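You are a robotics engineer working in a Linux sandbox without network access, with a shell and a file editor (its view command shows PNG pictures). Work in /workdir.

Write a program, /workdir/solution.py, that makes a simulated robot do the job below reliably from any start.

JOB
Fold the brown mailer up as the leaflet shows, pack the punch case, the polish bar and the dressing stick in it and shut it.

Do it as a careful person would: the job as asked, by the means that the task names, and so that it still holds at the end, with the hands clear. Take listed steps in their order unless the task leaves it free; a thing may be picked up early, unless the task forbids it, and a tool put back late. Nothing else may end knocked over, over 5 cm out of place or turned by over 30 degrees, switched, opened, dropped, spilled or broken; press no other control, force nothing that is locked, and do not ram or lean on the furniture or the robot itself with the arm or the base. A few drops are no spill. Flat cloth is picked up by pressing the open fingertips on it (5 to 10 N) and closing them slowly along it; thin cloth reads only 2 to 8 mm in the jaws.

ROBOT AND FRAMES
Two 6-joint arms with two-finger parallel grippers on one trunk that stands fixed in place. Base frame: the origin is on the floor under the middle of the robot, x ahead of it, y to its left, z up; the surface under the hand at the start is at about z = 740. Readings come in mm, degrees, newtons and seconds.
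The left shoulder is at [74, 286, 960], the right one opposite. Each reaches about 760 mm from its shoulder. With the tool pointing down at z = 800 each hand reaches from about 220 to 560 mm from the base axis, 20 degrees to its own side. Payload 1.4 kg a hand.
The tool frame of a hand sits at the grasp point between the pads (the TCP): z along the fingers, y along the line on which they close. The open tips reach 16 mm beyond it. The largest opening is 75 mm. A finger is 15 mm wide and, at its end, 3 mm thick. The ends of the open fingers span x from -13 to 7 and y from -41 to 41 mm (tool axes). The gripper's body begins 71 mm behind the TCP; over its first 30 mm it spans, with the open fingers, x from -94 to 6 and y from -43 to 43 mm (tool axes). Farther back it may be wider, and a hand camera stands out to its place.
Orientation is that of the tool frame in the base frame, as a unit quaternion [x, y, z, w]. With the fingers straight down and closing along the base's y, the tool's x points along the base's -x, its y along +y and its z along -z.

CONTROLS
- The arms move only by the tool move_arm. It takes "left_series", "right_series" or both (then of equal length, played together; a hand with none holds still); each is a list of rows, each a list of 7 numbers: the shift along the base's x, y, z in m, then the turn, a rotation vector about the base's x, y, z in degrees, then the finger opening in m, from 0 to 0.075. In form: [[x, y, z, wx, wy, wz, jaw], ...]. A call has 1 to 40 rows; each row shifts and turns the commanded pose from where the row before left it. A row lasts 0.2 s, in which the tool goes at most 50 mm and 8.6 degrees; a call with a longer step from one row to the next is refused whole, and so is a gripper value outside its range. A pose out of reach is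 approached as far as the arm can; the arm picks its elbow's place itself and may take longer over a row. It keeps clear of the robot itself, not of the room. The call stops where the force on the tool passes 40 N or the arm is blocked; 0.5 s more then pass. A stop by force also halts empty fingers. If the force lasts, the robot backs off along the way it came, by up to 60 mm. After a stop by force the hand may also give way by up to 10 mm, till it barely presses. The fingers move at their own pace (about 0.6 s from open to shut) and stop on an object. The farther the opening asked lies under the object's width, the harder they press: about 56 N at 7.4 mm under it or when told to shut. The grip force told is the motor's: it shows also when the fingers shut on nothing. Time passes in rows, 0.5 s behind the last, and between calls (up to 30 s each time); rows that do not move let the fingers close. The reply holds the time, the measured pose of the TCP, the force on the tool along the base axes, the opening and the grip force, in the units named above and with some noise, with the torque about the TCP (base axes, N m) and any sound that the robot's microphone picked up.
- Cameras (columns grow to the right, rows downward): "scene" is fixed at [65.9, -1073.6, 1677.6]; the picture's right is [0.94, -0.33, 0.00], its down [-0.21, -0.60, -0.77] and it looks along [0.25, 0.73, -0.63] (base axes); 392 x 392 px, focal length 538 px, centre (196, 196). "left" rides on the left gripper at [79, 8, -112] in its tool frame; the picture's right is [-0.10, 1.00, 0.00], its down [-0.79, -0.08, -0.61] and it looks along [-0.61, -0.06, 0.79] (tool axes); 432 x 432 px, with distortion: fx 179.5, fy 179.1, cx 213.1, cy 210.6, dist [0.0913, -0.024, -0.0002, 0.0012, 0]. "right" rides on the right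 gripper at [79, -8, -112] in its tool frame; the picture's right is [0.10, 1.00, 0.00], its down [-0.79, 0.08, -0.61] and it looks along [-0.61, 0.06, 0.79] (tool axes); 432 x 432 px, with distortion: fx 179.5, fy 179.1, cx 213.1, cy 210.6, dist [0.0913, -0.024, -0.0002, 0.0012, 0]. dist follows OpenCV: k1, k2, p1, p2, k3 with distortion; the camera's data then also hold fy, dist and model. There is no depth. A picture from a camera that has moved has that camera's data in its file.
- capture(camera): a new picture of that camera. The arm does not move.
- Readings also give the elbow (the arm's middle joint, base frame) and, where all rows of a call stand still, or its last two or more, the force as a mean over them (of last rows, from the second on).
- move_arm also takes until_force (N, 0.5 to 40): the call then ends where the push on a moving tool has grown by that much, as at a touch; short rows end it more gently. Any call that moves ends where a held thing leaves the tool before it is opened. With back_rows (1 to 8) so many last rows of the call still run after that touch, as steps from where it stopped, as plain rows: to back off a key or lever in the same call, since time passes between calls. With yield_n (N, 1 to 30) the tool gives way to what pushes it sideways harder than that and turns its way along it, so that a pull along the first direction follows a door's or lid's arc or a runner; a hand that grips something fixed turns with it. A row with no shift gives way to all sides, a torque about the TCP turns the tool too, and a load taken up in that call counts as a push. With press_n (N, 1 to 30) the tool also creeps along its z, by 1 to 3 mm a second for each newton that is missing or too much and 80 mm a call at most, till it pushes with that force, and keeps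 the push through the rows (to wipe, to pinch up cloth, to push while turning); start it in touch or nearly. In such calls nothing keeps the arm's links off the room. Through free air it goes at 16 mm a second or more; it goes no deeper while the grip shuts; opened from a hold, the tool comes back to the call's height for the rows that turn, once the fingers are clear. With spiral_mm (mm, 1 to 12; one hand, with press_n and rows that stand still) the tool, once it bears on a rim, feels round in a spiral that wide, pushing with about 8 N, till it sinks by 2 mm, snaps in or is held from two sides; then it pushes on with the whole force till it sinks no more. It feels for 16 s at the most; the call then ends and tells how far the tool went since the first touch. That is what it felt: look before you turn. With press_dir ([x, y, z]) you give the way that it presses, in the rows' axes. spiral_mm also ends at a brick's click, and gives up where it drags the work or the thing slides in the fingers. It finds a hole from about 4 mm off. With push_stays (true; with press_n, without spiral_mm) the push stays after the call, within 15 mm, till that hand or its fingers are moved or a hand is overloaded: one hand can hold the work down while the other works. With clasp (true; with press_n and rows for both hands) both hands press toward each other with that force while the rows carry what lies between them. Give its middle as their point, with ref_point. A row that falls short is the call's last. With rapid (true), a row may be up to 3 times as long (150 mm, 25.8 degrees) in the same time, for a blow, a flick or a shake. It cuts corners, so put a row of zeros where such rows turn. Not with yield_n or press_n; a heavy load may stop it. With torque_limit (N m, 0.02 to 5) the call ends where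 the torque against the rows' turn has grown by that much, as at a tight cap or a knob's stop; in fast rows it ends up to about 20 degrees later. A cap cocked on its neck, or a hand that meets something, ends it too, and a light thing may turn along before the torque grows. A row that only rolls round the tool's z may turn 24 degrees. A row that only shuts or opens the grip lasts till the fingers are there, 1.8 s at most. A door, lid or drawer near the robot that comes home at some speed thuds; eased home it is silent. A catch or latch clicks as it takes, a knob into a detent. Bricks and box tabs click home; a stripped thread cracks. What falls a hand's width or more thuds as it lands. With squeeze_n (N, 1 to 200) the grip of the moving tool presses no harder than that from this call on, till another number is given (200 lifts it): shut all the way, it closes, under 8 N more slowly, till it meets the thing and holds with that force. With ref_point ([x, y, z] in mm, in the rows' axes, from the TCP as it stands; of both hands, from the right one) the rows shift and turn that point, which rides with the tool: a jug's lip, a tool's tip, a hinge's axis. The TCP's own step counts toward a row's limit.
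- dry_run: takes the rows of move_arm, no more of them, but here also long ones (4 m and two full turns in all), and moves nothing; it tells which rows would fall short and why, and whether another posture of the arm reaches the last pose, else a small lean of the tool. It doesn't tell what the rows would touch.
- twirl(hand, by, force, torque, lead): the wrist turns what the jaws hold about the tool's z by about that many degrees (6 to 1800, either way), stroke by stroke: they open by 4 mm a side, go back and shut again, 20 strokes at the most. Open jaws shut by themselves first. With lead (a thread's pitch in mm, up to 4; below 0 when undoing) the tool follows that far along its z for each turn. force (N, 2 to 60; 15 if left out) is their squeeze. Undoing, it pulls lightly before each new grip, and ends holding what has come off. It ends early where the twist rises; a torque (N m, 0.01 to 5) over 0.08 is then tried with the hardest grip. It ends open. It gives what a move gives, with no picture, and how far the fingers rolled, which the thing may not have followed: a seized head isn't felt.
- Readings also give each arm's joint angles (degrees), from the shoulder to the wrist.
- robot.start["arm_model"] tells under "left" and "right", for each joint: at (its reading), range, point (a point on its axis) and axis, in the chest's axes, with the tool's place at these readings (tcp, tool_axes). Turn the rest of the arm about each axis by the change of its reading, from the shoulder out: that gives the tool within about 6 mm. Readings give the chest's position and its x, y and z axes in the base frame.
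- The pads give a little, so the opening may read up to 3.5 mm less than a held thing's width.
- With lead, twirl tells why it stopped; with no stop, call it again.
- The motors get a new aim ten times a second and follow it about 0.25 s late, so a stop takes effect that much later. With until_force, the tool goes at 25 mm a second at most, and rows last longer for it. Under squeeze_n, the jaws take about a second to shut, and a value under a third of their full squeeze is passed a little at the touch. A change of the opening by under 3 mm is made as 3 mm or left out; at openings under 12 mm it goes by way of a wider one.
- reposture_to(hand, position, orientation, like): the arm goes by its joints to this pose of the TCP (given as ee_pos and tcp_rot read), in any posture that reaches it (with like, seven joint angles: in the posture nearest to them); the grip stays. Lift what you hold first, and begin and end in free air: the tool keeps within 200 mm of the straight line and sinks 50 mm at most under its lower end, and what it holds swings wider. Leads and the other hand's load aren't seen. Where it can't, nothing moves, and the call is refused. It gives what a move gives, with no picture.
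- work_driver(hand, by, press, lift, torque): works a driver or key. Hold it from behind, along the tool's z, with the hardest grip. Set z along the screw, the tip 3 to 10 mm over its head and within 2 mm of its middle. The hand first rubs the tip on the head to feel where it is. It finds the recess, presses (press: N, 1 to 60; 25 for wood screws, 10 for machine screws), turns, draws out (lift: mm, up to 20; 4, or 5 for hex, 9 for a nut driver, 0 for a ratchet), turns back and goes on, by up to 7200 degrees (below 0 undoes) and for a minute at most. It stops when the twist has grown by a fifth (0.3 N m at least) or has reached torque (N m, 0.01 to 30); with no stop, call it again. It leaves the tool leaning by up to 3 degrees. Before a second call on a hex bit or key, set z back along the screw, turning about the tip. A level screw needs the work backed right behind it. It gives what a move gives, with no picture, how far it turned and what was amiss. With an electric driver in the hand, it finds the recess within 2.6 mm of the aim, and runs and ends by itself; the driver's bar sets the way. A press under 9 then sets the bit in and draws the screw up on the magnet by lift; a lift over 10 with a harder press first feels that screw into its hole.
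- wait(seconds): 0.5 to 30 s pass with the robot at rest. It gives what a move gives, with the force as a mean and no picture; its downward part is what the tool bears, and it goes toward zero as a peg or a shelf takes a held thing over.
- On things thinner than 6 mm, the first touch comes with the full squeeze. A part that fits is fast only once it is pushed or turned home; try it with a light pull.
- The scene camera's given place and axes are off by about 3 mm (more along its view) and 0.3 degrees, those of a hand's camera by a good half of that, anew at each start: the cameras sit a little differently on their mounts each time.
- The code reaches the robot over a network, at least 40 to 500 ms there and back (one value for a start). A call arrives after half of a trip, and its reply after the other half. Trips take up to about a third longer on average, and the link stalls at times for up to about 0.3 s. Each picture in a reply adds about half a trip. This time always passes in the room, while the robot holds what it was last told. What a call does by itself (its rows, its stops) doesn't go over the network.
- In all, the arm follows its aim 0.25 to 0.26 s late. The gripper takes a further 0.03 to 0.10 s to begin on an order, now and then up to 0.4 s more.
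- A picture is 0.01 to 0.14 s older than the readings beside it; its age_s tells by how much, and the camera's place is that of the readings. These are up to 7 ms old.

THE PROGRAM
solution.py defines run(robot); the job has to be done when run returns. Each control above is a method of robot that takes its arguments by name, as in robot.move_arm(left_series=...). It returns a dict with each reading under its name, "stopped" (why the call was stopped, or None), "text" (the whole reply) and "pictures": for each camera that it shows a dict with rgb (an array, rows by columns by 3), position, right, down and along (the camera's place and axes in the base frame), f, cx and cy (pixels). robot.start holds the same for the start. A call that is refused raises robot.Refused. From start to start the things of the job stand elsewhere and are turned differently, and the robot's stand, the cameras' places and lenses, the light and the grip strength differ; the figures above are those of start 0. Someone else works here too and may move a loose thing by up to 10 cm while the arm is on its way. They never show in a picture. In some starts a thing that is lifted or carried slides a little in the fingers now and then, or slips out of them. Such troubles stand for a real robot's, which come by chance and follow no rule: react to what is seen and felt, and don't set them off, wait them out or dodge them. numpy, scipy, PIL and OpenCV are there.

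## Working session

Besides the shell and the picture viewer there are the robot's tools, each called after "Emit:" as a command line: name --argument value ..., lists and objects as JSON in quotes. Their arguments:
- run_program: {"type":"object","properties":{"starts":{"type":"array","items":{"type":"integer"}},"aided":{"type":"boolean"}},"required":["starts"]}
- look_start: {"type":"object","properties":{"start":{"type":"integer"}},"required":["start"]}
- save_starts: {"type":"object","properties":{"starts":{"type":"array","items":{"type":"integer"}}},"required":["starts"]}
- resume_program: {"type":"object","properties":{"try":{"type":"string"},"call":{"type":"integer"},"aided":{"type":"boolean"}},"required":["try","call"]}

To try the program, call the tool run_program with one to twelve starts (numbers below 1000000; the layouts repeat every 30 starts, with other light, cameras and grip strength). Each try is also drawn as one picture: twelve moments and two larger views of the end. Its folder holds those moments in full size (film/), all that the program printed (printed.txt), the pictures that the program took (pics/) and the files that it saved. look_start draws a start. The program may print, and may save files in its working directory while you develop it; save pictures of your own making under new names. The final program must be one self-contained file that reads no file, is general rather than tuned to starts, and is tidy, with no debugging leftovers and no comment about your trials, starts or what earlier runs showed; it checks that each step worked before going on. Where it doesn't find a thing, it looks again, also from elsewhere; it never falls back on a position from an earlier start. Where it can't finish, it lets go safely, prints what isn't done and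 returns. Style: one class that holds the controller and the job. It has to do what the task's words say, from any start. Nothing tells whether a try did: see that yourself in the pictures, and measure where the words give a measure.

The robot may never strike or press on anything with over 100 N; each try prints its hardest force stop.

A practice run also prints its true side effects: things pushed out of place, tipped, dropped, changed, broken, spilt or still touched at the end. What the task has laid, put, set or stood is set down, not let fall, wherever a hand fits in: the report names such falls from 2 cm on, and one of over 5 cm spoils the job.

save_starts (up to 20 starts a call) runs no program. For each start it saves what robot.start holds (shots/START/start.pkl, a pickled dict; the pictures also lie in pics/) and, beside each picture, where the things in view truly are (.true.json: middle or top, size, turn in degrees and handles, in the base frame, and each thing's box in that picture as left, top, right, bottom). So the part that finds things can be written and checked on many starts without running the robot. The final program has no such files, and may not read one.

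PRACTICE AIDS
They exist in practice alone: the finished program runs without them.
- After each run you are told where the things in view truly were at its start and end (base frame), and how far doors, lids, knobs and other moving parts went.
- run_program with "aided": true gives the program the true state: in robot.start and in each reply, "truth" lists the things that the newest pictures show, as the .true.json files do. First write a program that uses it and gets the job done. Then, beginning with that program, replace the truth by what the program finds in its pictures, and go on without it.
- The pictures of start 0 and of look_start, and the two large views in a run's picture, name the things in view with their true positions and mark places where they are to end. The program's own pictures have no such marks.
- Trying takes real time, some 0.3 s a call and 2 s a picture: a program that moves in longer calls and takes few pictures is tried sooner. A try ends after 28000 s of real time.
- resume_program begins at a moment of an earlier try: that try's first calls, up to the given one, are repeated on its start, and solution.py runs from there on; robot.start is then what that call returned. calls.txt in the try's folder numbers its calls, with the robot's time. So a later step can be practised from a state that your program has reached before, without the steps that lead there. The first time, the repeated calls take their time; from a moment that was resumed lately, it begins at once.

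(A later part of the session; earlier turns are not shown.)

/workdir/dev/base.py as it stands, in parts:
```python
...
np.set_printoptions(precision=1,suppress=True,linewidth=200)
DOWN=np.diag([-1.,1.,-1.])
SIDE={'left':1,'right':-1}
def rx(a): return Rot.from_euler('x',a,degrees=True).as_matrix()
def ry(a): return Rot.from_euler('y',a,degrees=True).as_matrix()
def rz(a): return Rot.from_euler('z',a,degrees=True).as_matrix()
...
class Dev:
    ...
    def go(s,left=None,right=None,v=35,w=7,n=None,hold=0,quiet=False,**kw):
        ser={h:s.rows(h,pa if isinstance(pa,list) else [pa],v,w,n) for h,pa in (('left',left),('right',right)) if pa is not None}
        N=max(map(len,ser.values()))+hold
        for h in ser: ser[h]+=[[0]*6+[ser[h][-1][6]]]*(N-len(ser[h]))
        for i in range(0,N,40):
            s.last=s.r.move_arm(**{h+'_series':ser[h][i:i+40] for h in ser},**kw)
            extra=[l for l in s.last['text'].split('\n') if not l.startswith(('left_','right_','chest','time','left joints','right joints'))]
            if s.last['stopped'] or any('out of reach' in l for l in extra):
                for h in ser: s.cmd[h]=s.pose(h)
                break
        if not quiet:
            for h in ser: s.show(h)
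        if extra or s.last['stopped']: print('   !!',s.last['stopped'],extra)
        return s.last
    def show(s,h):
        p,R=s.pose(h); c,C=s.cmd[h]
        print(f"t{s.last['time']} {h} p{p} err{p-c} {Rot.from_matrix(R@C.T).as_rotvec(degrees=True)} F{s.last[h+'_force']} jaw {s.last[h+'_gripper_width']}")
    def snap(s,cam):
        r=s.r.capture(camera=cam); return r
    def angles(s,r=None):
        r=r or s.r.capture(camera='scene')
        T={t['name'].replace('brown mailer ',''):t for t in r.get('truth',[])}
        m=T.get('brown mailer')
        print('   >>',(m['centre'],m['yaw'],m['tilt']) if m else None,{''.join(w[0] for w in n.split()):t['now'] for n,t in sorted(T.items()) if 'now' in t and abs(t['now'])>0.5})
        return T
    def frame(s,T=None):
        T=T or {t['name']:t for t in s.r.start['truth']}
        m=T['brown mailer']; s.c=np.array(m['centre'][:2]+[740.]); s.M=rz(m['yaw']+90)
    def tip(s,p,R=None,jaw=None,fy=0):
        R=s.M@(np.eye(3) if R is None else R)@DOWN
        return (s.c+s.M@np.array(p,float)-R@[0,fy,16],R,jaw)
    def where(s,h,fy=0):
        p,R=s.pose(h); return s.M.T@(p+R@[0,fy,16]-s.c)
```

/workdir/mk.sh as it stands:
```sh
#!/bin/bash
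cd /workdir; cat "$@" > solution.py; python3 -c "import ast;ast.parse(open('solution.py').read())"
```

View /workdir/v/a.png

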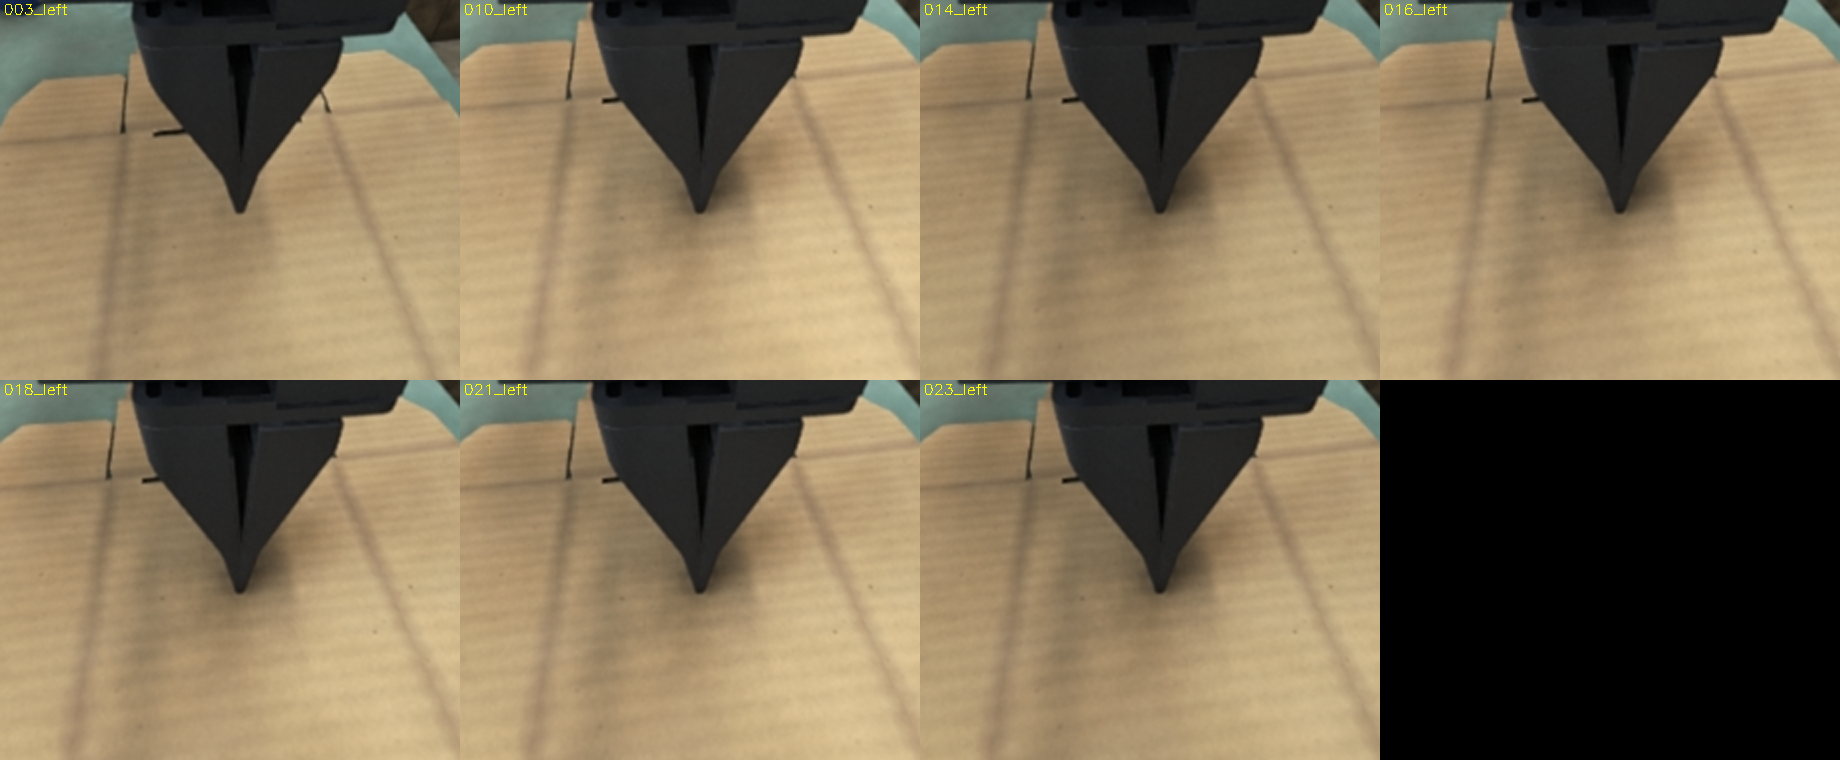

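View /workdir/runs/005_start27/film.png

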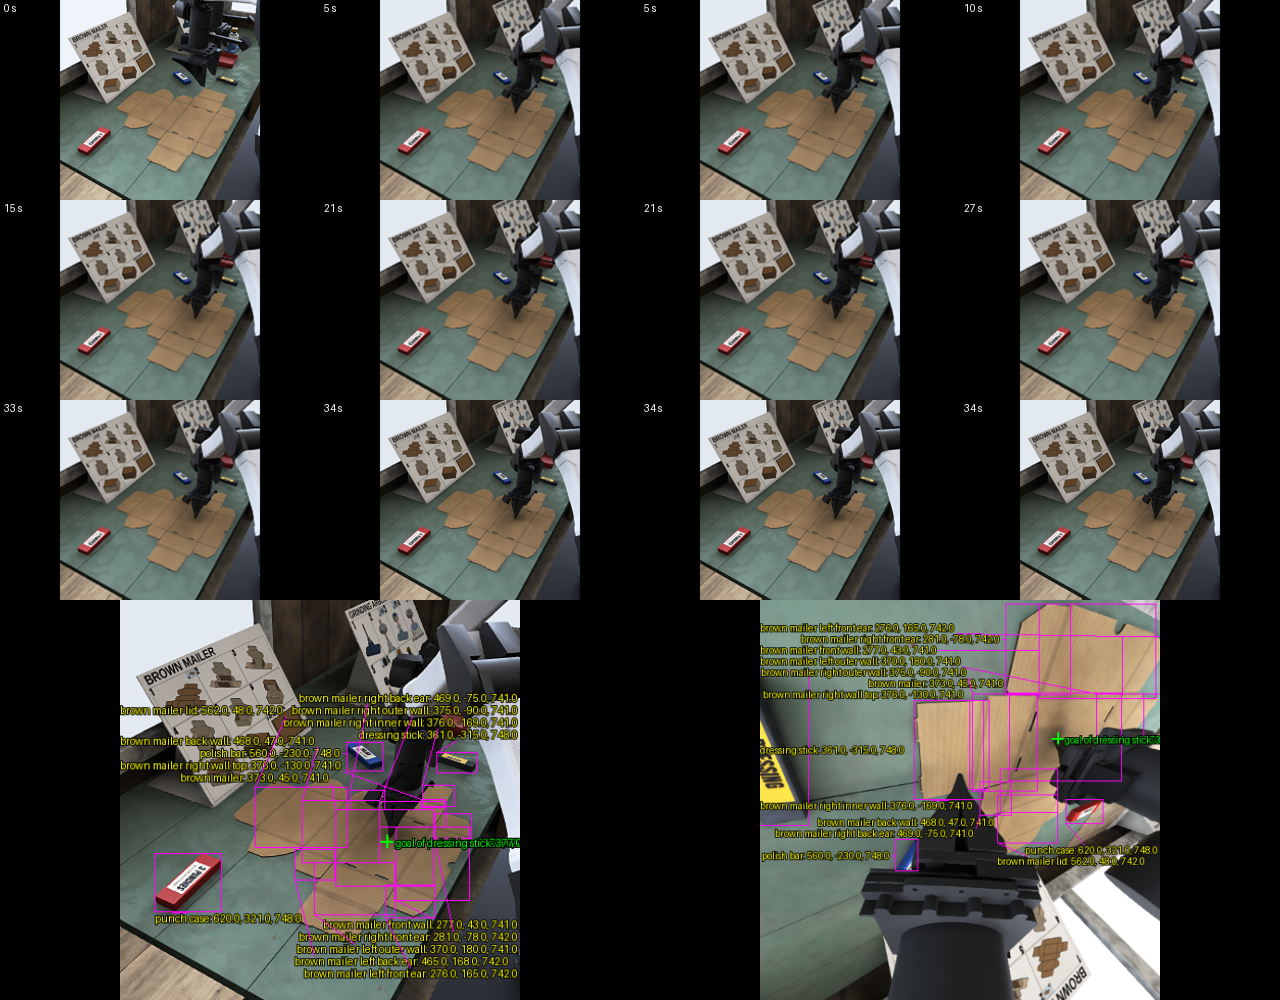

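```bash
cd /workdir; python3 - <<'EOF'
s=open('dev/base.py').read()
s=s.replace("if extra or s.last['stopped']: print('   !!',s.last['stopped'],extra)","if extra or s.last['stopped']: print('   !!',[e[:110] for e in extra])")
s=s.replace("DOWN=np.diag","import builtins\n_LOG=open('log.txt','w')\ndef print(*a): builtins.print(*a,file=_LOG,flush=True)\nDOWN=np.diag",1)
s=s.replace('''print(f"t{s.last['time']} {h} p{p} err''','''print(f"t{s.last['time']} {h[0]} tip{s.where(h) if hasattr(s,'M') else p} err''')
open('dev/base.py','w').write(s)
EOF
cat > dev/e2.py <<'EOF'
def run(robot):
    d=Dev(robot); d.frame()
    d.go(left=d.tip([0,-20,120],rz(-45),0),right=d.tip([0,-300,120],rx(30),0))
    d.go(left=d.tip([0,-20,15],rz(-45),0),right=d.tip([0,-275,15],rx(30),0))
    d.go(left=d.tip([0,-20,3],rz(-45)),v=4)
    d.go(left=(None,None),hold=8,press_n=12,push_stays=True)
    for z in (8,4,0,-4,-8): d.go(right=d.tip([0,-275,z],rx(30)),v=4)
    d.snap('left'); d.snap('right')
    z=d.where('right')[2]
    for y in (-265,-255,-248,-242,-236):
        d.go(right=d.tip([0,y,z-3],rx(30)),v=4)
        d.angles(d.snap('right'))
    for a in (1.5,3,6,10,15,20):
        d.go(right=d.tip([0,-98-138*np.cos(np.radians(a)),z+138*np.sin(np.radians(a))],rx(30)),v=4)
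        d.angles(d.snap('right'))
    d.snap('left')
EOF
./mk.sh dev/base.py dev/e2.py
```

```text
(no output)
```

Emit:
run_program --starts '[27]' --aided true

```text
start 27: the program ran to its end; ended at 36 s after 34 calls; force stops 0; side effects: parcel is still touched; picture: runs/006_start27/film.png
truly, at the start (base frame, mm): brown mailer middle [372.0, 45.0, 741.0], turned -89.0 degrees; punch case middle [620.0, 321.0, 748.0], turned 93.0 degrees; brown mailer inside top [376.0, 45.0, 743.0], turned -89.0 degrees; polish bar middle [560.0, -230.0, 748.0], turned 149.0 degrees; dressing stick middle [361.0, -315.0, 748.0], turned -6.0 degrees; brown mailer right inner wall middle [376.0, -169.0, 741.0], turned to 0.0 degrees (shut 90.0, open 0.0); brown mailer right wall top middle [375.0, -130.0, 741.0], turned to 0.0 degrees (shut 90.0, open 0.0); brown mailer right outer wall middle [375.0, -90.0, 741.0], turned to -0.0 degrees (shut 90.0, open 0.0); brown mailer left front ear middle [276.0, 165.0, 741.0], turned to -0.0 degrees (shut 90.0, open 0.0); brown mailer left outer wall middle [370.0, 180.0, 741.0], turned to -0.0 degrees (shut 90.0, open 0.0); brown mailer right back ear middle [469.0, -75.0, 741.0], turned to 0.0 degrees (shut 90.0, open 0.0); brown mailer front wall middle [277.0, 43.0, 741.0], turned to -0.0 degrees (shut 90.0, open 0.0); brown mailer right front ear middle [280.0, -78.0, 741.0], turned to -0.0 degrees (shut 90.0, open 0.0); brown mailer left wall top middle [370.0, 220.0, 741.0], turned to 0.0 degrees (shut 90.0, open 0.0); brown mailer left inner wall middle [369.0, 259.0, 741.0], turned to 0.0 degrees (shut 90.0, open 0.0); brown mailer left back ear middle [465.0, 168.0, 741.0], turned to 0.0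 degrees (shut 90.0, open 0.0)
truly, at the end (base frame, mm): brown mailer middle [373.0, 45.0, 741.0], turned -89.0 degrees; punch case middle [620.0, 321.0, 748.0], turned 93.0 degrees; brown mailer inside top [377.0, 45.0, 743.0], turned -89.0 degrees; polish bar middle [560.0, -230.0, 748.0], turned 149.0 degrees; dressing stick middle [361.0, -315.0, 748.0], turned -6.0 degrees; brown mailer right inner wall middle [376.0, -169.0, 742.0], turned to -0.0 degrees (shut 90.0, open 0.0); brown mailer right wall top middle [375.0, -130.0, 742.0], turned to -0.0 degrees (shut 90.0, open 0.0); brown mailer back wall middle [468.0, 47.0, 741.0], turned to 0.0 degrees (shut 90.0, open 0.0); brown mailer front wall middle [277.0, 43.0, 742.0], turned to 0.1 degrees (shut 90.0, open 0.0); brown mailer right outer wall middle [375.0, -90.0, 741.0], turned to 0.0 degrees (shut 90.0, open 0.0); brown mailer right back ear middle [469.0, -75.0, 741.0], turned to 0.0 degrees (shut 90.0, open 0.0); brown mailer right front ear middle [280.0, -78.0, 742.0], turned to 0.0 degrees (shut 90.0, open 0.0); brown mailer left outer wall middle [370.0, 180.0, 742.0], turned to 0.0 degrees (shut 90.0, open 0.0); brown mailer left back ear middle [465.0, 168.0, 741.0], turned to 0.0 degrees (shut 90.0, open 0.0); brown mailer left front ear middle [276.0, 165.0, 742.0], turned to 0.0 degrees (shut 90.0, open 0.0); brown mailer lid middle [562.0, 48.0, 742.0], turned to 0.0 degrees (shut 90.0, open 0.0)
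truly, parts that move: brown mailer right inner wall turns from 90 (shut) to 0 (open) degrees: 0 at the start, 0 to 0 on the way, -0 at the end; brown mailer right wall top turns from 90 (shut) to 0 (open) degrees: 0 at the start, 0 to 0 on the way, -0 at the end; brown mailer right outer wall turns from 90 (shut) to 0 (open) degrees: -0 at the start, -0 to -0 on the way, 0 at the end; brown mailer left front ear turns from 90 (shut) to 0 (open) degrees: -0 at the start, -0 to -0 on the way, 0 at the end; brown mailer left outer wall turns from 90 (shut) to 0 (open) degrees: -0 at the start, -0 to -0 on the way, 0 at the end; brown mailer right back ear turns from 90 (shut) to 0 (open) degrees: 0 at the start, 0 to 0 on the way, 0 at the end; brown mailer front wall turns from 90 (shut) to 0 (open) degrees: -0 at the start, -0 to 0.1 on the way, 0.1 at the end; brown mailer right front ear turns from 90 (shut) to 0 (open) degrees: -0 at the start, -0 to -0 on the way, 0 at the end
```

```bash
cd /workdir; cat runs/006*/log.txt;  python3 mont.py 006 right c=130,170,330,320 s=2 k=4 r=1,99
```

```text
t2.1 l tip[  0.6 -20.8 122.2] err[ 0.7 -0.8  2.2] [0.1 0.1 0.4] F[-8.9, 8.1, -1.5] jaw 0.0
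t2.1 r tip[   0.5 -299.1  123.5] err[0.3 1.  3.5] [-0.2 -0.5 -0.2] F[0.0, 1.7, 0.3] jaw 0.0
t3.8 l tip[  3.9 -22.5  17.4] err[ 3.9 -2.4  2.4] [-0.2 -0.3  0.1] F[3.2, -4.6, -0.5] jaw 0.0
t3.8 r tip[   3.1 -277.8   15.9] err[ 3.1 -2.7  0.9] [-0.2 -0.3 -0. ] F[-0.9, -0.8, 1.3] jaw 0.0
t5.2 l tip[  2.7 -21.2   5.8] err[ 2.7 -1.1  2.8] [-0.3 -0.4  0.1] F[0.2, -0.8, 1.2] jaw 0.0
t7.9 l tip[  2.9 -21.2   3.3] err[ 2.9 -1.1  0.3] [-0.1 -0.3  0.1] F[-1.0, 0.9, 11.1] jaw 0.0
t9.2 r tip[   2.2 -276.6    9.7] err[ 2.2 -1.5  1.7] [-0.2 -0.3 -0. ] F[0.3, -0.3, 0.9] jaw 0.0
t10.2 r tip[   1.3 -276.4    5.5] err[ 1.3 -1.3  1.5] [-0.2 -0.2  0. ] F[-0.7, -0.3, 0.3] jaw 0.0
t11.3 r tip[   0.5 -276.6    1.8] err[ 0.6 -1.5  1.8] [-0.2  0.1 -0.1] F[-0.8, 0.4, 0.1] jaw 0.0
t12.3 r tip[   0.9 -276.3    1.4] err[ 0.9 -1.2  5.4] [-0.2 -0.  -0.1] F[-3.0, 0.5, 3.9] jaw 0.0
t13.4 r tip[   1.  -276.3    1.1] err[ 1.  -1.2  9.1] [-0.2 -0.  -0.1] F[-3.2, -1.7, 4.8] jaw 0.0
t16.0 r tip[   1.8 -273.2    1.8] err[ 1.8 -8.   3.7] [-0.6  0.2 -0.7] F[1.9, -4.0, 2.6] jaw 0.0
   >> ([372.0, 45.0, 741.0], -89.0, 0) {}
t18.0 r tip[   3.3 -257.9    2. ] err[ 3.3 -2.5  4. ] [-1.  -0.4  0.2] F[0.1, -0.1, 1.5] jaw 0.0
   >> ([372.0, 45.0, 741.0], -89.0, 0) {}
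t19.8 r tip[   4.1 -256.2    1.8] err[ 4.  -7.9  3.8] [-0.9 -0.5 -0.6] F[2.2, -5.0, 3.2] jaw 0.0
   >> ([372.0, 45.0, 741.0], -89.0, 0) {}
t21.6 r tip[   4.4 -254.1    2. ] err[  4.3 -11.7   4. ] [-1.2 -0.4 -1. ] F[3.7, -6.5, 3.0] jaw 0.0
   >> ([372.0, 45.0, 741.0], -89.0, 0) {}
t23.5 r tip[   4.9 -251.     1.8] err[  4.9 -14.4   3.9] [-1.8 -0.3 -1.2] F[0.5, -6.0, 3.8] jaw 0.0
   >> ([372.0, 45.0, 741.0], -89.0, 0) {}
t25.2 r tip[   4.5 -247.7    2.2] err[  4.4 -11.3  -2.3] [-1.8 -0.5 -0.8] F[2.5, -2.2, -0.1] jaw 0.0
   >> ([372.0, 45.0, 741.0], -89.0, 0) {}
t26.8 r tip[   2.5 -247.8    3.2] err[  2.5 -11.4  -4.9] [-2.1 -0.2 -0.6] F[1.9, -3.0, -3.7] jaw 0.0
   >> ([372.0, 45.0, 741.0], -89.0, 0) {}
t28.6 r tip[  -0.7 -239.8   11.5] err[-0.5 -4.3 -3.9] [-1.   0.2  0. ] F[2.2, -0.4, -1.8] jaw 0.0
   >> ([373.0, 45.0, 741.0], -89.0, 0) {}
t30.6 r tip[  -1.6 -238.7   20.9] err[-1.4 -4.5 -4. ] [-1.   0.4 -0. ] F[0.8, 0.1, -2.7] jaw 0.0
   >> ([373.0, 45.0, 741.0], -89.0, 0) {}
t32.8 r tip[  -1.7 -234.1   34. ] err[-1.6 -2.5 -2.7] [-1.   0.3 -0.1] F[2.0, 0.4, -1.3] jaw 0.0
   >> ([373.0, 45.0, 741.0], -89.0, 0) {}
t35.2 r tip[  -2.2 -230.6   44.6] err[-2.1 -2.8 -3.6] [-0.9  0.2 -0.1] F[0.7, -0.8, -0.5] jaw 0.0
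   >> ([373.0, 45.0, 741.0], -89.0, 0) {}
runs/006_start27 (900, 1600, 3)
```

View /workdir/v/a.png

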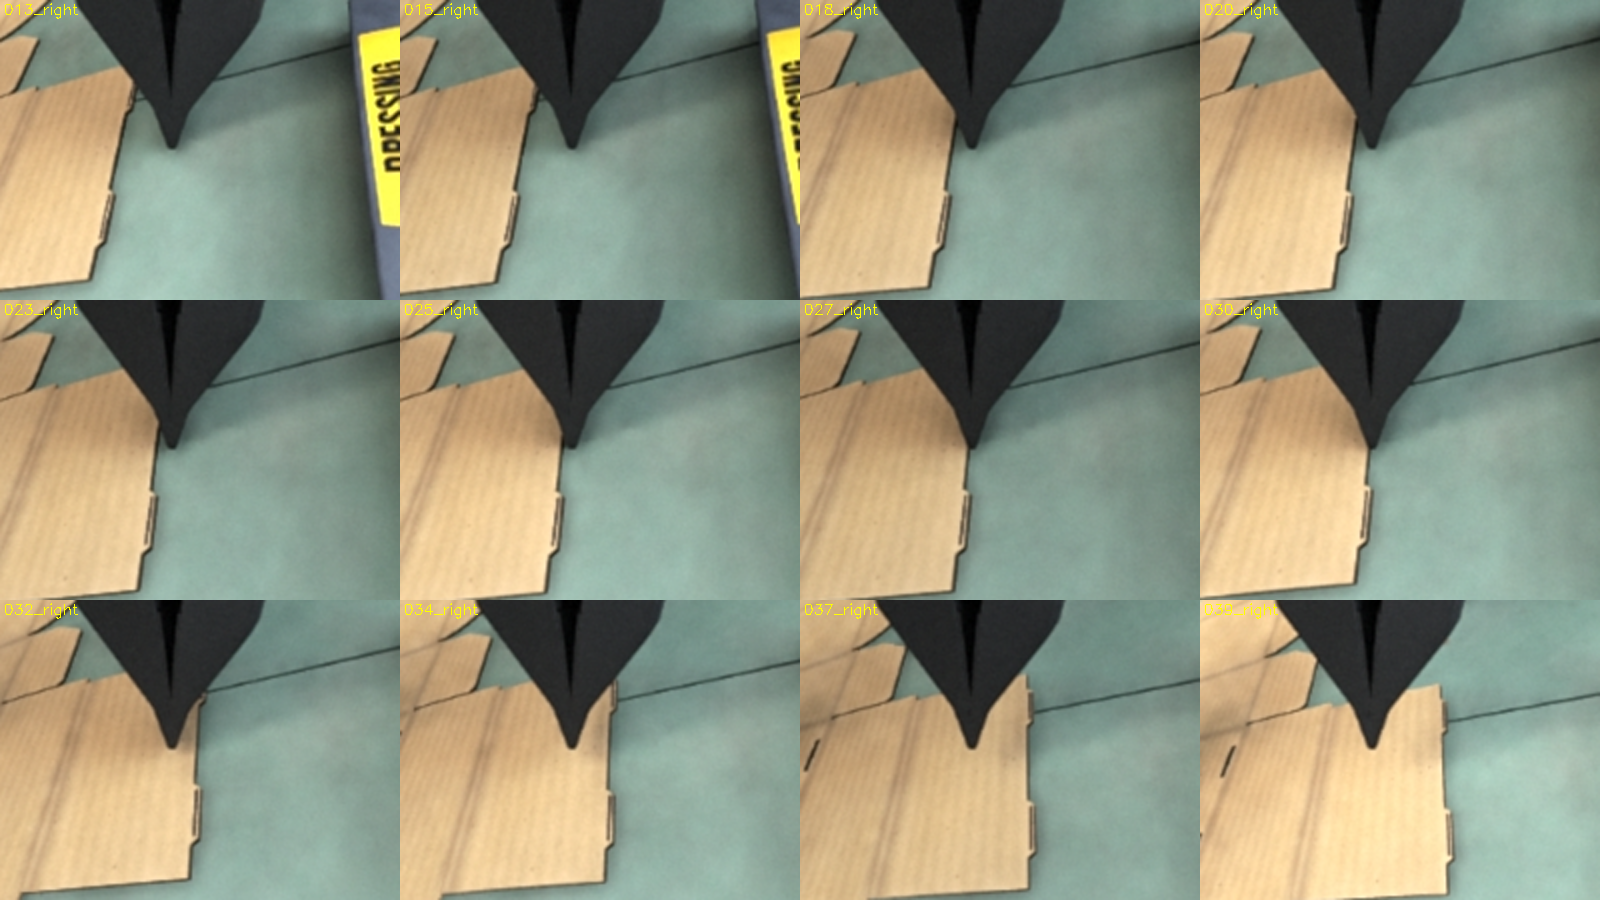

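```bash
cd /workdir; cat > dev/e2.py <<'EOF'
def run(robot):
    d=Dev(robot); d.frame()
    d.go(left=d.tip([0,-20,120],rz(-45),0),right=d.tip([0,-300,120],rx(30),0))
    d.go(left=d.tip([0,-20,15],rz(-45),0))
    d.go(left=d.tip([0,-20,3],rz(-45)),v=4)
    d.go(left=(None,None),hold=8,press_n=20,push_stays=True)
    J=40; fy=-J/2
    for t,depth in ((45,18),(20,18),(5,18)):
        print('=====',t,depth)
        T=lambda p: d.tip(p,rx(t),J,fy)
        d.go(right=T([0,-265,30]),quiet=True)
        d.go(right=T([0,-265,-4]),v=8,quiet=True); print(d.where('right',fy),d.last['right_force'])
        z=d.where('right',fy)[2]
        d.go(right=T([0,-249+depth,z-3]),v=4,quiet=True); print(d.where('right',fy),d.last['right_force'])
        d.angles(d.snap('right'))
        for a in (2,4,6,9,12,16,20):
            r=151-depth
            d.go(right=T([0,-98-r*np.cos(np.radians(a)),z+151*np.sin(np.radians(a))]),v=4,quiet=True); print(d.where('right',fy),d.last['right_force'])
            d.angles(d.last)
            if a in (4,9,20): d.snap('right')
        d.go(right=T([0,-290,60]),quiet=True); d.angles(d.last)
        d.go(right=[T([0,-290,110]),T([0,-220,110]),T([0,-220,0]),T([0,-220,40])],quiet=True); d.angles(d.last)
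EOF
./mk.sh dev/base.py dev/e2.py
```

```text
(no output)
```

Emit:
run_program --starts '[27]' --aided true

```text
start 27: the program ran to its end; ended at 75 s after 52 calls; force stops 0; side effects: parcel is still touched; picture: runs/007_start27/film.png
truly, at the start (base frame, mm): brown mailer middle [372.0, 45.0, 741.0], turned -89.0 degrees; punch case middle [620.0, 321.0, 748.0], turned 93.0 degrees; brown mailer inside top [376.0, 45.0, 743.0], turned -89.0 degrees; polish bar middle [560.0, -230.0, 748.0], turned 149.0 degrees; dressing stick middle [361.0, -315.0, 748.0], turned -6.0 degrees; brown mailer right inner wall middle [376.0, -169.0, 741.0], turned to 0.0 degrees (shut 90.0, open 0.0); brown mailer right wall top middle [375.0, -130.0, 741.0], turned to 0.0 degrees (shut 90.0, open 0.0); brown mailer right outer wall middle [375.0, -90.0, 741.0], turned to -0.0 degrees (shut 90.0, open 0.0); brown mailer left front ear middle [276.0, 165.0, 741.0], turned to -0.0 degrees (shut 90.0, open 0.0); brown mailer left outer wall middle [370.0, 180.0, 741.0], turned to -0.0 degrees (shut 90.0, open 0.0); brown mailer right back ear middle [469.0, -75.0, 741.0], turned to 0.0 degrees (shut 90.0, open 0.0); brown mailer front wall middle [277.0, 43.0, 741.0], turned to -0.0 degrees (shut 90.0, open 0.0); brown mailer right front ear middle [280.0, -78.0, 741.0], turned to -0.0 degrees (shut 90.0, open 0.0); brown mailer left wall top middle [370.0, 220.0, 741.0], turned to 0.0 degrees (shut 90.0, open 0.0); brown mailer left inner wall middle [369.0, 259.0, 741.0], turned to 0.0 degrees (shut 90.0, open 0.0); brown mailer left back ear middle [465.0, 168.0, 741.0], turned to 0.0 degrees (shut 90.0, open 0.0)
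truly, at the end (base frame, mm): brown mailer middle [373.0, 45.0, 741.0], turned -89.0 degrees; punch case middle [620.0, 321.0, 748.0], turned 93.0 degrees; brown mailer inside top [377.0, 45.0, 743.0], turned -89.0 degrees; polish bar middle [560.0, -230.0, 748.0], turned 149.0 degrees; dressing stick middle [361.0, -315.0, 748.0], turned -6.0 degrees; brown mailer right inner wall middle [376.0, -169.0, 742.0], turned to 0.1 degrees (shut 90.0, open 0.0); brown mailer right wall top middle [376.0, -130.0, 742.0], turned to -0.1 degrees (shut 90.0, open 0.0); brown mailer right outer wall middle [375.0, -90.0, 742.0], turned to 0.0 degrees (shut 90.0, open 0.0); brown mailer back wall middle [468.0, 47.0, 741.0], turned to 0.0 degrees (shut 90.0, open 0.0); brown mailer front wall middle [277.0, 43.0, 741.0], turned to 0.0 degrees (shut 90.0, open 0.0); brown mailer right front ear middle [281.0, -78.0, 742.0], turned to 0.0 degrees (shut 90.0, open 0.0); brown mailer right back ear middle [469.0, -75.0, 742.0], turned to 0.0 degrees (shut 90.0, open 0.0); brown mailer left outer wall middle [370.0, 180.0, 741.0], turned to 0.0 degrees (shut 90.0, open 0.0); brown mailer left back ear middle [465.0, 168.0, 742.0], turned to 0.0 degrees (shut 90.0, open 0.0); brown mailer left front ear middle [276.0, 165.0, 742.0], turned to 0.0 degrees (shut 90.0, open 0.0); brown mailer lid middle [562.0, 48.0, 742.0], turned to -0.0 degrees (shut 90.0, open 0.0)
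truly, parts that move: brown mailer right inner wall turns from 90 (shut) to 0 (open) degrees: 0 at the start, 0 to 8.3 on the way, 0.1 at the end; brown mailer right wall top turns from 90 (shut) to 0 (open) degrees: 0 at the start, -0.1 to 8.9 on the way, -0.1 at the end; brown mailer right outer wall turns from 90 (shut) to 0 (open) degrees: -0 at the start, -0 to 10.3 on the way, 0 at the end; brown mailer left front ear turns from 90 (shut) to 0 (open) degrees: -0 at the start, -0 to -0 on the way, 0 at the end; brown mailer left outer wall turns from 90 (shut) to 0 (open) degrees: -0 at the start, -0 to -0 on the way, 0 at the end; brown mailer right back ear turns from 90 (shut) to 0 (open) degrees: 0 at the start, 0 to 0 on the way, 0 at the end; brown mailer front wall turns from 90 (shut) to 0 (open) degrees: -0 at the start, -0 to -0 on the way, 0 at the end; brown mailer right front ear turns from 90 (shut) to 0 (open) degrees: -0 at the start, -0 to -0 on the way, 0 at the end
```

```bash
cd /workdir; cat runs/007*/log.txt;  python3 mont.py 007 right c=130,170,330,320 s=2 k=4 r=1,99
```

```text
t2.1 l tip[  0.6 -20.8 122.2] err[ 0.7 -0.8  2.2] [0.1 0.1 0.4] F[-8.9, 8.1, -1.5] jaw 0.0
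t2.1 r tip[   0.5 -299.1  123.5] err[0.3 1.  3.5] [-0.2 -0.5 -0.2] F[0.0, 1.7, 0.3] jaw 0.0
t3.6 l tip[  4.8 -22.   18.7] err[ 4.8 -1.8  3.7] [-0.3 -0.4  0.2] F[2.1, -4.5, -0.1] jaw 0.0
t5.0 l tip[  3.1 -22.    6.8] err[ 3.1 -1.9  3.8] [-0.3 -0.4  0.1] F[-0.8, 0.5, 1.3] jaw 0.0
t7.7 l tip[  3.2 -21.8   2.8] err[ 3.2 -1.8 -0.2] [ 0.1 -0.1  0.1] F[-2.5, 1.9, 16.2] jaw 0.0
===== 45 18
[   2.5 -265.9    2.6] [-5.9, 0.8, 6.6]
[   6.9 -246.     3.3] [2.4, -8.4, 4.0]
   >> ([372.0, 45.0, 741.0], -89.0, 0) {}
[   6.4 -246.4    4.4] [1.1, -4.3, -1.7]
   >> ([372.0, 45.0, 741.0], -89.0, 0) {}
[   6.1 -246.     5.6] [2.0, -4.9, -1.1]
   >> ([372.0, 45.0, 741.0], -89.0, 0) {}
[   1.7 -235.4   13.8] [1.6, -1.6, -1.0]
   >> ([372.0, 45.0, 741.0], -89.0, 0) {'riw': 0.6, 'rwt': 0.7}
[  -0.4 -233.    21.9] [0.5, -1.0, -2.2]
   >> ([372.0, 45.0, 741.0], -89.0, 0) {'riw': 0.6, 'rwt': 0.7}
[  -1.  -231.3   30.1] [1.2, -1.1, -1.0]
   >> ([372.0, 45.0, 741.0], -89.0, 0) {'riw': 0.6, 'rwt': 0.7}
[  -2.  -229.6   40.5] [-0.6, -1.2, -1.9]
   >> ([372.0, 45.0, 741.0], -89.0, 0) {'riw': 0.6, 'rwt': 0.7}
[  -1.7 -227.3   48.6] [3.5, -1.3, -2.7]
   >> ([373.0, 45.0, 741.0], -89.0, 0) {'riw': 0.6, 'rwt': 0.7}
   >> ([373.0, 45.0, 741.0], -89.0, 0) {'riw': 0.6, 'rwt': 0.7}
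   >> ([373.0, 45.0, 741.0], -89.0, 0) {'riw': 0.6, 'rwt': 0.7}
===== 20 18
[   2.4 -263.9    1.3] [0.5, -1.1, 3.0]
[   0.5 -244.2    1.1] [-1.3, -4.7, 3.7]
   >> ([373.0, 45.0, 741.0], -89.0, 0) {'riw': 0.6, 'rwt': 0.7}
[   0.6 -244.3    2.3] [0.4, -3.8, -1.0]
   >> ([373.0, 45.0, 741.0], -89.0, 0) {'riw': 0.6, 'rwt': 0.7}
[   0.7 -244.     7.2] [-0.5, -3.5, -1.6]
   >> ([373.0, 45.0, 741.0], -89.0, 0) {'riw': 0.6, 'row': 2.3, 'rwt': 0.9}
[   0.9 -243.4   13.4] [1.7, -2.9, -0.4]
   >> ([373.0, 45.0, 741.0], -89.0, 0) {'riw': 1.9, 'row': 3.3, 'rwt': 2.2}
[   0.9 -243.1   20. ] [-0.4, -2.0, -2.9]
   >> ([373.0, 45.0, 741.0], -89.0, 0) {'riw': 2.6, 'row': 5.1, 'rwt': 3.0}
[   0.9 -241.3   28.3] [0.0, -3.5, -1.2]
   >> ([373.0, 45.0, 741.0], -89.0, 0) {'riw': 4.6, 'row': 6.3, 'rwt': 5.0}
[   0.7 -239.2   37.4] [0.2, -3.7, 0.5]
   >> ([373.0, 45.0, 741.0], -89.0, 0) {'riw': 6.5, 'row': 8.0, 'rwt': 7.0}
[   0.9 -235.3   47.6] [0.8, -3.2, -1.0]
   >> ([373.0, 45.0, 741.0], -89.0, 0) {'riw': 8.3, 'row': 10.3, 'rwt': 8.9}
   >> ([373.0, 45.0, 741.0], -89.0, 0) {}
   >> ([373.0, 45.0, 741.0], -89.0, 0) {}
===== 5 18
[   3.2 -263.6   -0.6] [-0.8, 0.5, 1.2]
[   1.2 -244.     1.2] [-1.7, -5.2, 5.7]
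   >> ([373.0, 45.0, 741.0], -89.0, 0) {}
[  -1.8 -242.2    2.8] [-0.1, -2.7, 0.3]
   >> ([373.0, 45.0, 741.0], -89.0, 0) {}
[  -1.3 -234.     6.6] [1.4, -0.6, -1.5]
   >> ([373.0, 45.0, 741.0], -89.0, 0) {}
[  -1.1 -233.    12.3] [0.4, -0.5, -1.1]
   >> ([373.0, 45.0, 741.0], -89.0, 0) {}
[  -1.1 -233.    18.8] [0.3, 0.1, -0.9]
   >> ([373.0, 45.0, 741.0], -89.0, 0) {}
[  -0.5 -231.8   27.1] [1.6, -0.1, -1.1]
   >> ([373.0, 45.0, 741.0], -89.0, 0) {}
[  -1.1 -229.7   37.5] [-2.5, -0.1, -0.9]
   >> ([373.0, 45.0, 741.0], -89.0, 0) {}
[  -1.2 -226.1   47. ] [-0.4, 0.0, -1.4]
   >> ([373.0, 45.0, 741.0], -89.0, 0) {}
   >> ([373.0, 45.0, 741.0], -89.0, 0) {}
   >> ([373.0, 45.0, 741.0], -89.0, 0) {}
runs/007_start27 (900, 1600, 3)
```

View /workdir/v/a.png

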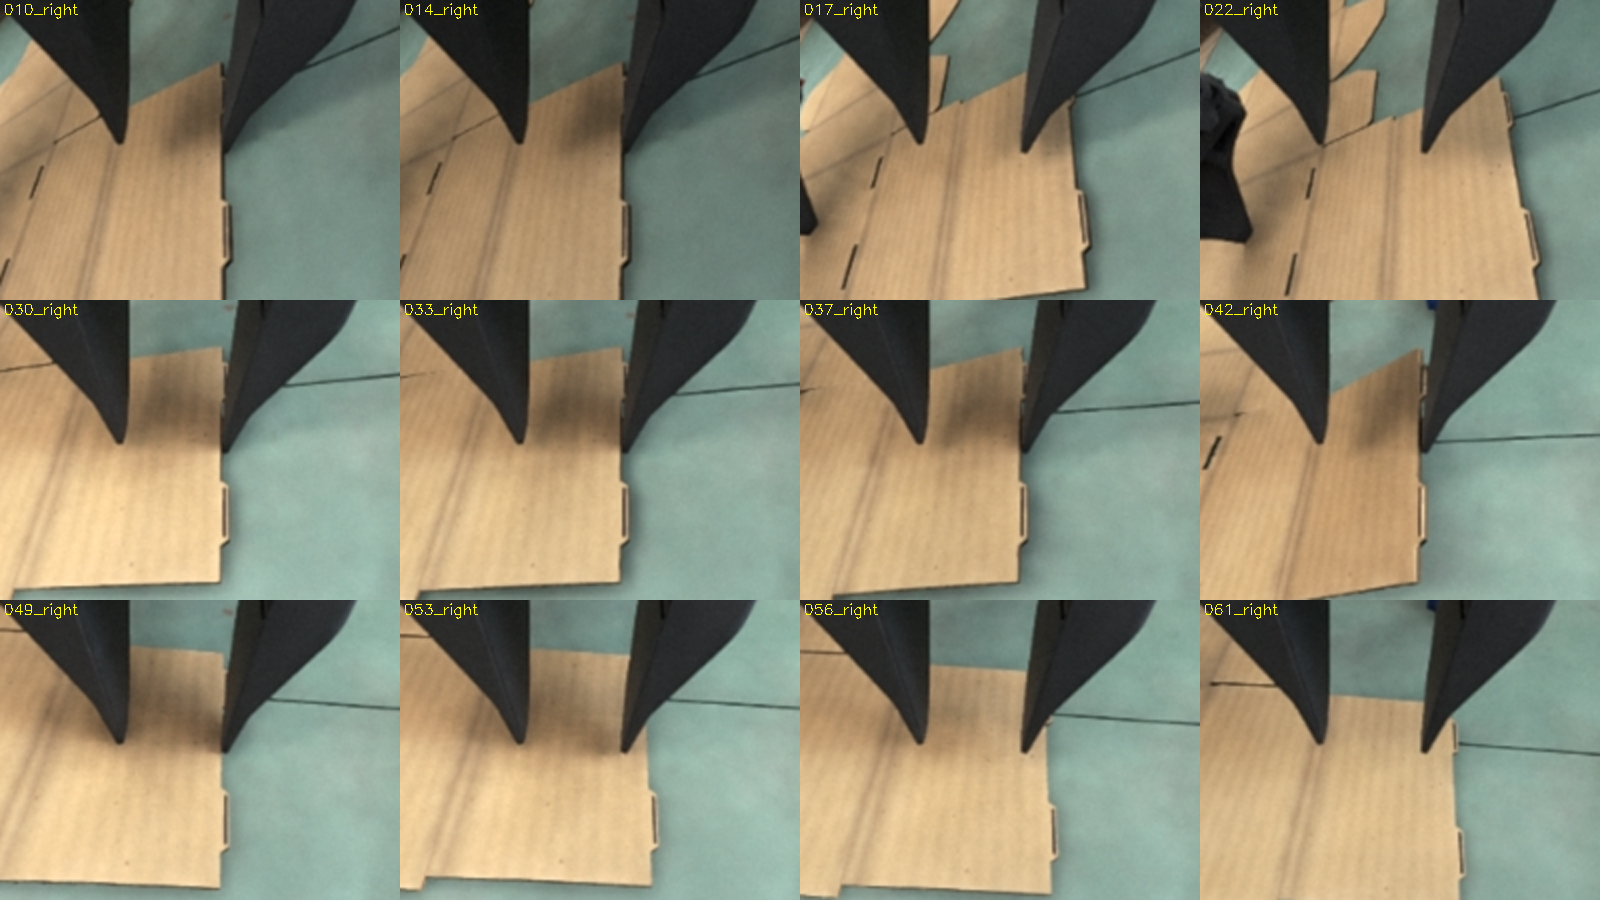

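```bash
cd /workdir; cat > dev/e2.py <<'EOF'
def run(robot):
    d=Dev(robot); d.frame()
    J=40; fy=J/2
    T=lambda p,t=20: d.tip(p,ry(-t)@rz(90),J,fy)
    def A(a,r,off=0,t=20,y=-70):
        a=np.radians(a); return T([-59-r*np.cos(a)-off*np.sin(a),y,1.5+r*np.sin(a)-off*np.cos(a)],t)
    d.go(left=d.tip([45,80,120],rz(0),0),right=T([-140,-70,120]))
    d.go(left=d.tip([45,80,15],rz(0),0))
    d.go(left=d.tip([45,80,3],rz(0)),v=4)
    d.go(left=(None,None),hold=8,press_n=20,push_stays=True)
    d.go(right=T([-140,-70,30]),quiet=True); d.snap('right')
    d.go(right=T([-140,-70,-4]),v=8,quiet=True); print(d.where('right',fy),d.last['right_force'])
    d.snap('right')
    d.go(right=T([-131+22,-70,-3]),v=4,quiet=True); print(d.where('right',fy),d.last['right_force'])
    d.snap('right'); d.snap('scene')
    for a in (5,10,15,20,30,40,50,60,70):
        d.go(right=A(a,52),v=4,quiet=True); print(a,d.where('right',fy),d.last['right_force'])
        d.angles(d.last)
        if a in (20,50,70): d.snap('right'); d.snap('scene')
    d.go(right=A(70,60,40),v=8,quiet=True); d.angles(d.last)
    d.snap('right'); d.snap('scene')
EOF
./mk.sh dev/base.py dev/e2.py
```

```text
(no output)
```

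Emit:
run_program --starts '[27]' --aided true

```text
start 27: the program ran to its end; ended at 37 s after 29 calls; force stops 0; side effects: parcel is still touched; picture: runs/008_start27/film.png
truly, at the start (base frame, mm): brown mailer middle [372.0, 45.0, 741.0], turned -89.0 degrees; punch case middle [620.0, 321.0, 748.0], turned 93.0 degrees; brown mailer inside top [376.0, 45.0, 743.0], turned -89.0 degrees; polish bar middle [560.0, -230.0, 748.0], turned 149.0 degrees; dressing stick middle [361.0, -315.0, 748.0], turned -6.0 degrees; brown mailer right inner wall middle [376.0, -169.0, 741.0], turned to 0.0 degrees (shut 90.0, open 0.0); brown mailer right wall top middle [375.0, -130.0, 741.0], turned to 0.0 degrees (shut 90.0, open 0.0); brown mailer right outer wall middle [375.0, -90.0, 741.0], turned to -0.0 degrees (shut 90.0, open 0.0); brown mailer left front ear middle [276.0, 165.0, 741.0], turned to -0.0 degrees (shut 90.0, open 0.0); brown mailer left outer wall middle [370.0, 180.0, 741.0], turned to -0.0 degrees (shut 90.0, open 0.0); brown mailer right back ear middle [469.0, -75.0, 741.0], turned to 0.0 degrees (shut 90.0, open 0.0); brown mailer front wall middle [277.0, 43.0, 741.0], turned to -0.0 degrees (shut 90.0, open 0.0); brown mailer right front ear middle [280.0, -78.0, 741.0], turned to -0.0 degrees (shut 90.0, open 0.0); brown mailer left wall top middle [370.0, 220.0, 741.0], turned to 0.0 degrees (shut 90.0, open 0.0); brown mailer left inner wall middle [369.0, 259.0, 741.0], turned to 0.0 degrees (shut 90.0, open 0.0); brown mailer left back ear middle [465.0, 168.0, 741.0], turned to 0.0 degrees (shut 90.0, open 0.0)
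truly, at the end (base frame, mm): brown mailer middle [377.0, 43.0, 741.0], turned -87.0 degrees; punch case middle [620.0, 321.0, 748.0], turned 93.0 degrees; brown mailer inside top [381.0, 43.0, 743.0], turned -87.0 degrees; polish bar middle [560.0, -230.0, 748.0], turned 149.0 degrees; dressing stick middle [361.0, -315.0, 748.0], turned -6.0 degrees; brown mailer left back ear middle [464.0, 169.0, 742.0], turned to 0.0 degrees (shut 90.0, open 0.0); brown mailer left outer wall middle [369.0, 177.0, 742.0], turned to 0.0 degrees (shut 90.0, open 0.0); brown mailer right front ear middle [290.0, -84.0, 742.0], turned to 0.1 degrees (shut 90.0, open 0.0); brown mailer back wall middle [472.0, 48.0, 741.0], turned to 0.0 degrees (shut 90.0, open 0.0); brown mailer front wall middle [282.0, 37.0, 742.0], turned to -0.0 degrees (shut 90.0, open 0.0); brown mailer left wall top middle [367.0, 217.0, 742.0], turned to -0.0 degrees (shut 90.0, open 0.0); brown mailer right outer wall middle [385.0, -92.0, 742.0], turned to 0.1 degrees (shut 90.0, open 0.0); brown mailer left inner wall middle [364.0, 256.0, 742.0], turned to -0.0 degrees (shut 90.0, open 0.0); brown mailer left lid wing middle [559.0, 168.0, 741.0], turned to 0.0 degrees (shut 90.0, open 0.0); brown mailer left front ear middle [276.0, 158.0, 742.0], turned to 0.0 degrees (shut 90.0, open 0.0); brown mailer right wall top middle [387.0, -132.0, 742.0], turned to -0.0 degrees (shut 90.0, open 0.0)
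truly, parts that move: brown mailer right inner wall turns from 90 (shut) to 0 (open) degrees: 0 at the start, 0 to 0 on the way, 0 at the end; brown mailer right wall top turns from 90 (shut) to 0 (open) degrees: 0 at the start, 0 to 0 on the way, -0 at the end; brown mailer right outer wall turns from 90 (shut) to 0 (open) degrees: -0 at the start, -0 to 0.1 on the way, 0.1 at the end; brown mailer left front ear turns from 90 (shut) to 0 (open) degrees: -0 at the start, -0 to -0 on the way, 0 at the end; brown mailer left outer wall turns from 90 (shut) to 0 (open) degrees: -0 at the start, -0 to -0 on the way, 0 at the end; brown mailer right back ear turns from 90 (shut) to 0 (open) degrees: 0 at the start, 0 to 0 on the way, 0 at the end; brown mailer front wall turns from 90 (shut) to 0 (open) degrees: -0 at the start, -0 to 0.1 on the way, -0 at the end; brown mailer right front ear turns from 90 (shut) to 0 (open) degrees: -0 at the start, -0 to 0.1 on the way, 0.1 at the end
```

```bash
cd /workdir; cat runs/008*/log.txt;  python3 mont.py 008 '*' s=0.9 k=5 r=8,99
```

```text
t3.5 l tip[ 45.6  81.2 121.5] err[0.6 1.2 1.5] [-0.1  0.2 -0.2] F[-4.0, 1.4, 0.0] jaw 0.0
t3.5 r tip[-120.6  -68.9  129.9] err[0.6 1.  3. ] [ 0.5  0.1 -0.5] F[-0.7, -2.2, 0.2] jaw 40.1
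t5.0 l tip[50.  79.1 17.8] err[ 4.9 -0.8  2.8] [-0.2 -0.3  0. ] F[-1.7, -0.6, 1.5] jaw 0.0
t6.4 l tip[48.1 78.5  6.2] err[ 3.  -1.4  3.2] [-0.2 -0.3 -0.1] F[-0.8, 0.7, 1.3] jaw 0.0
t9.1 l tip[48.1 78.4  1.7] err[ 3.1 -1.5 -1.3] [-0.2 -0.  -0.1] F[-4.3, 2.2, 17.7] jaw 0.0
[-139.8  -67.9    1.3] [-0.2, -0.2, 4.1]
[-130.9  -70.6    1.1] [-6.7, -1.9, 5.7]
5 [-129.   -72.1    2. ] [-3.1, 1.1, -0.3]
   >> ([375.0, 44.0, 741.0], -88.0, 0) {}
10 [-126.8  -74.4    3.2] [-2.5, 0.4, -1.7]
   >> ([377.0, 43.0, 741.0], -87.0, 0) {}
15 [-115.3  -72.7   11.3] [-0.7, -0.1, -0.7]
   >> ([377.0, 43.0, 741.0], -87.0, 0) {}
20 [-112.1  -70.7   15.3] [-0.7, -0.6, -1.0]
   >> ([377.0, 43.0, 741.0], -87.0, 0) {}
30 [-107.   -70.2   24.2] [0.1, 0.3, -1.8]
   >> ([377.0, 43.0, 741.0], -87.0, 0) {}
40 [-102.   -71.4   32.3] [-0.4, 0.1, -1.5]
   >> ([377.0, 43.0, 741.0], -87.0, 0) {}
50 [-94.8 -72.4  37.6] [-1.3, -0.1, -1.7]
   >> ([377.0, 43.0, 741.0], -87.0, 0) {}
60 [-87.3 -72.4  43. ] [0.0, -0.2, -1.4]
   >> ([377.0, 43.0, 741.0], -87.0, 0) {}
70 [-78.6 -72.6  48.2] [-0.9, 0.5, -1.9]
   >> ([377.0, 43.0, 741.0], -87.0, 0) {}
   >> ([377.0, 43.0, 741.0], -87.0, 0) {}
runs/008_start27 (1167, 1945, 3)
```

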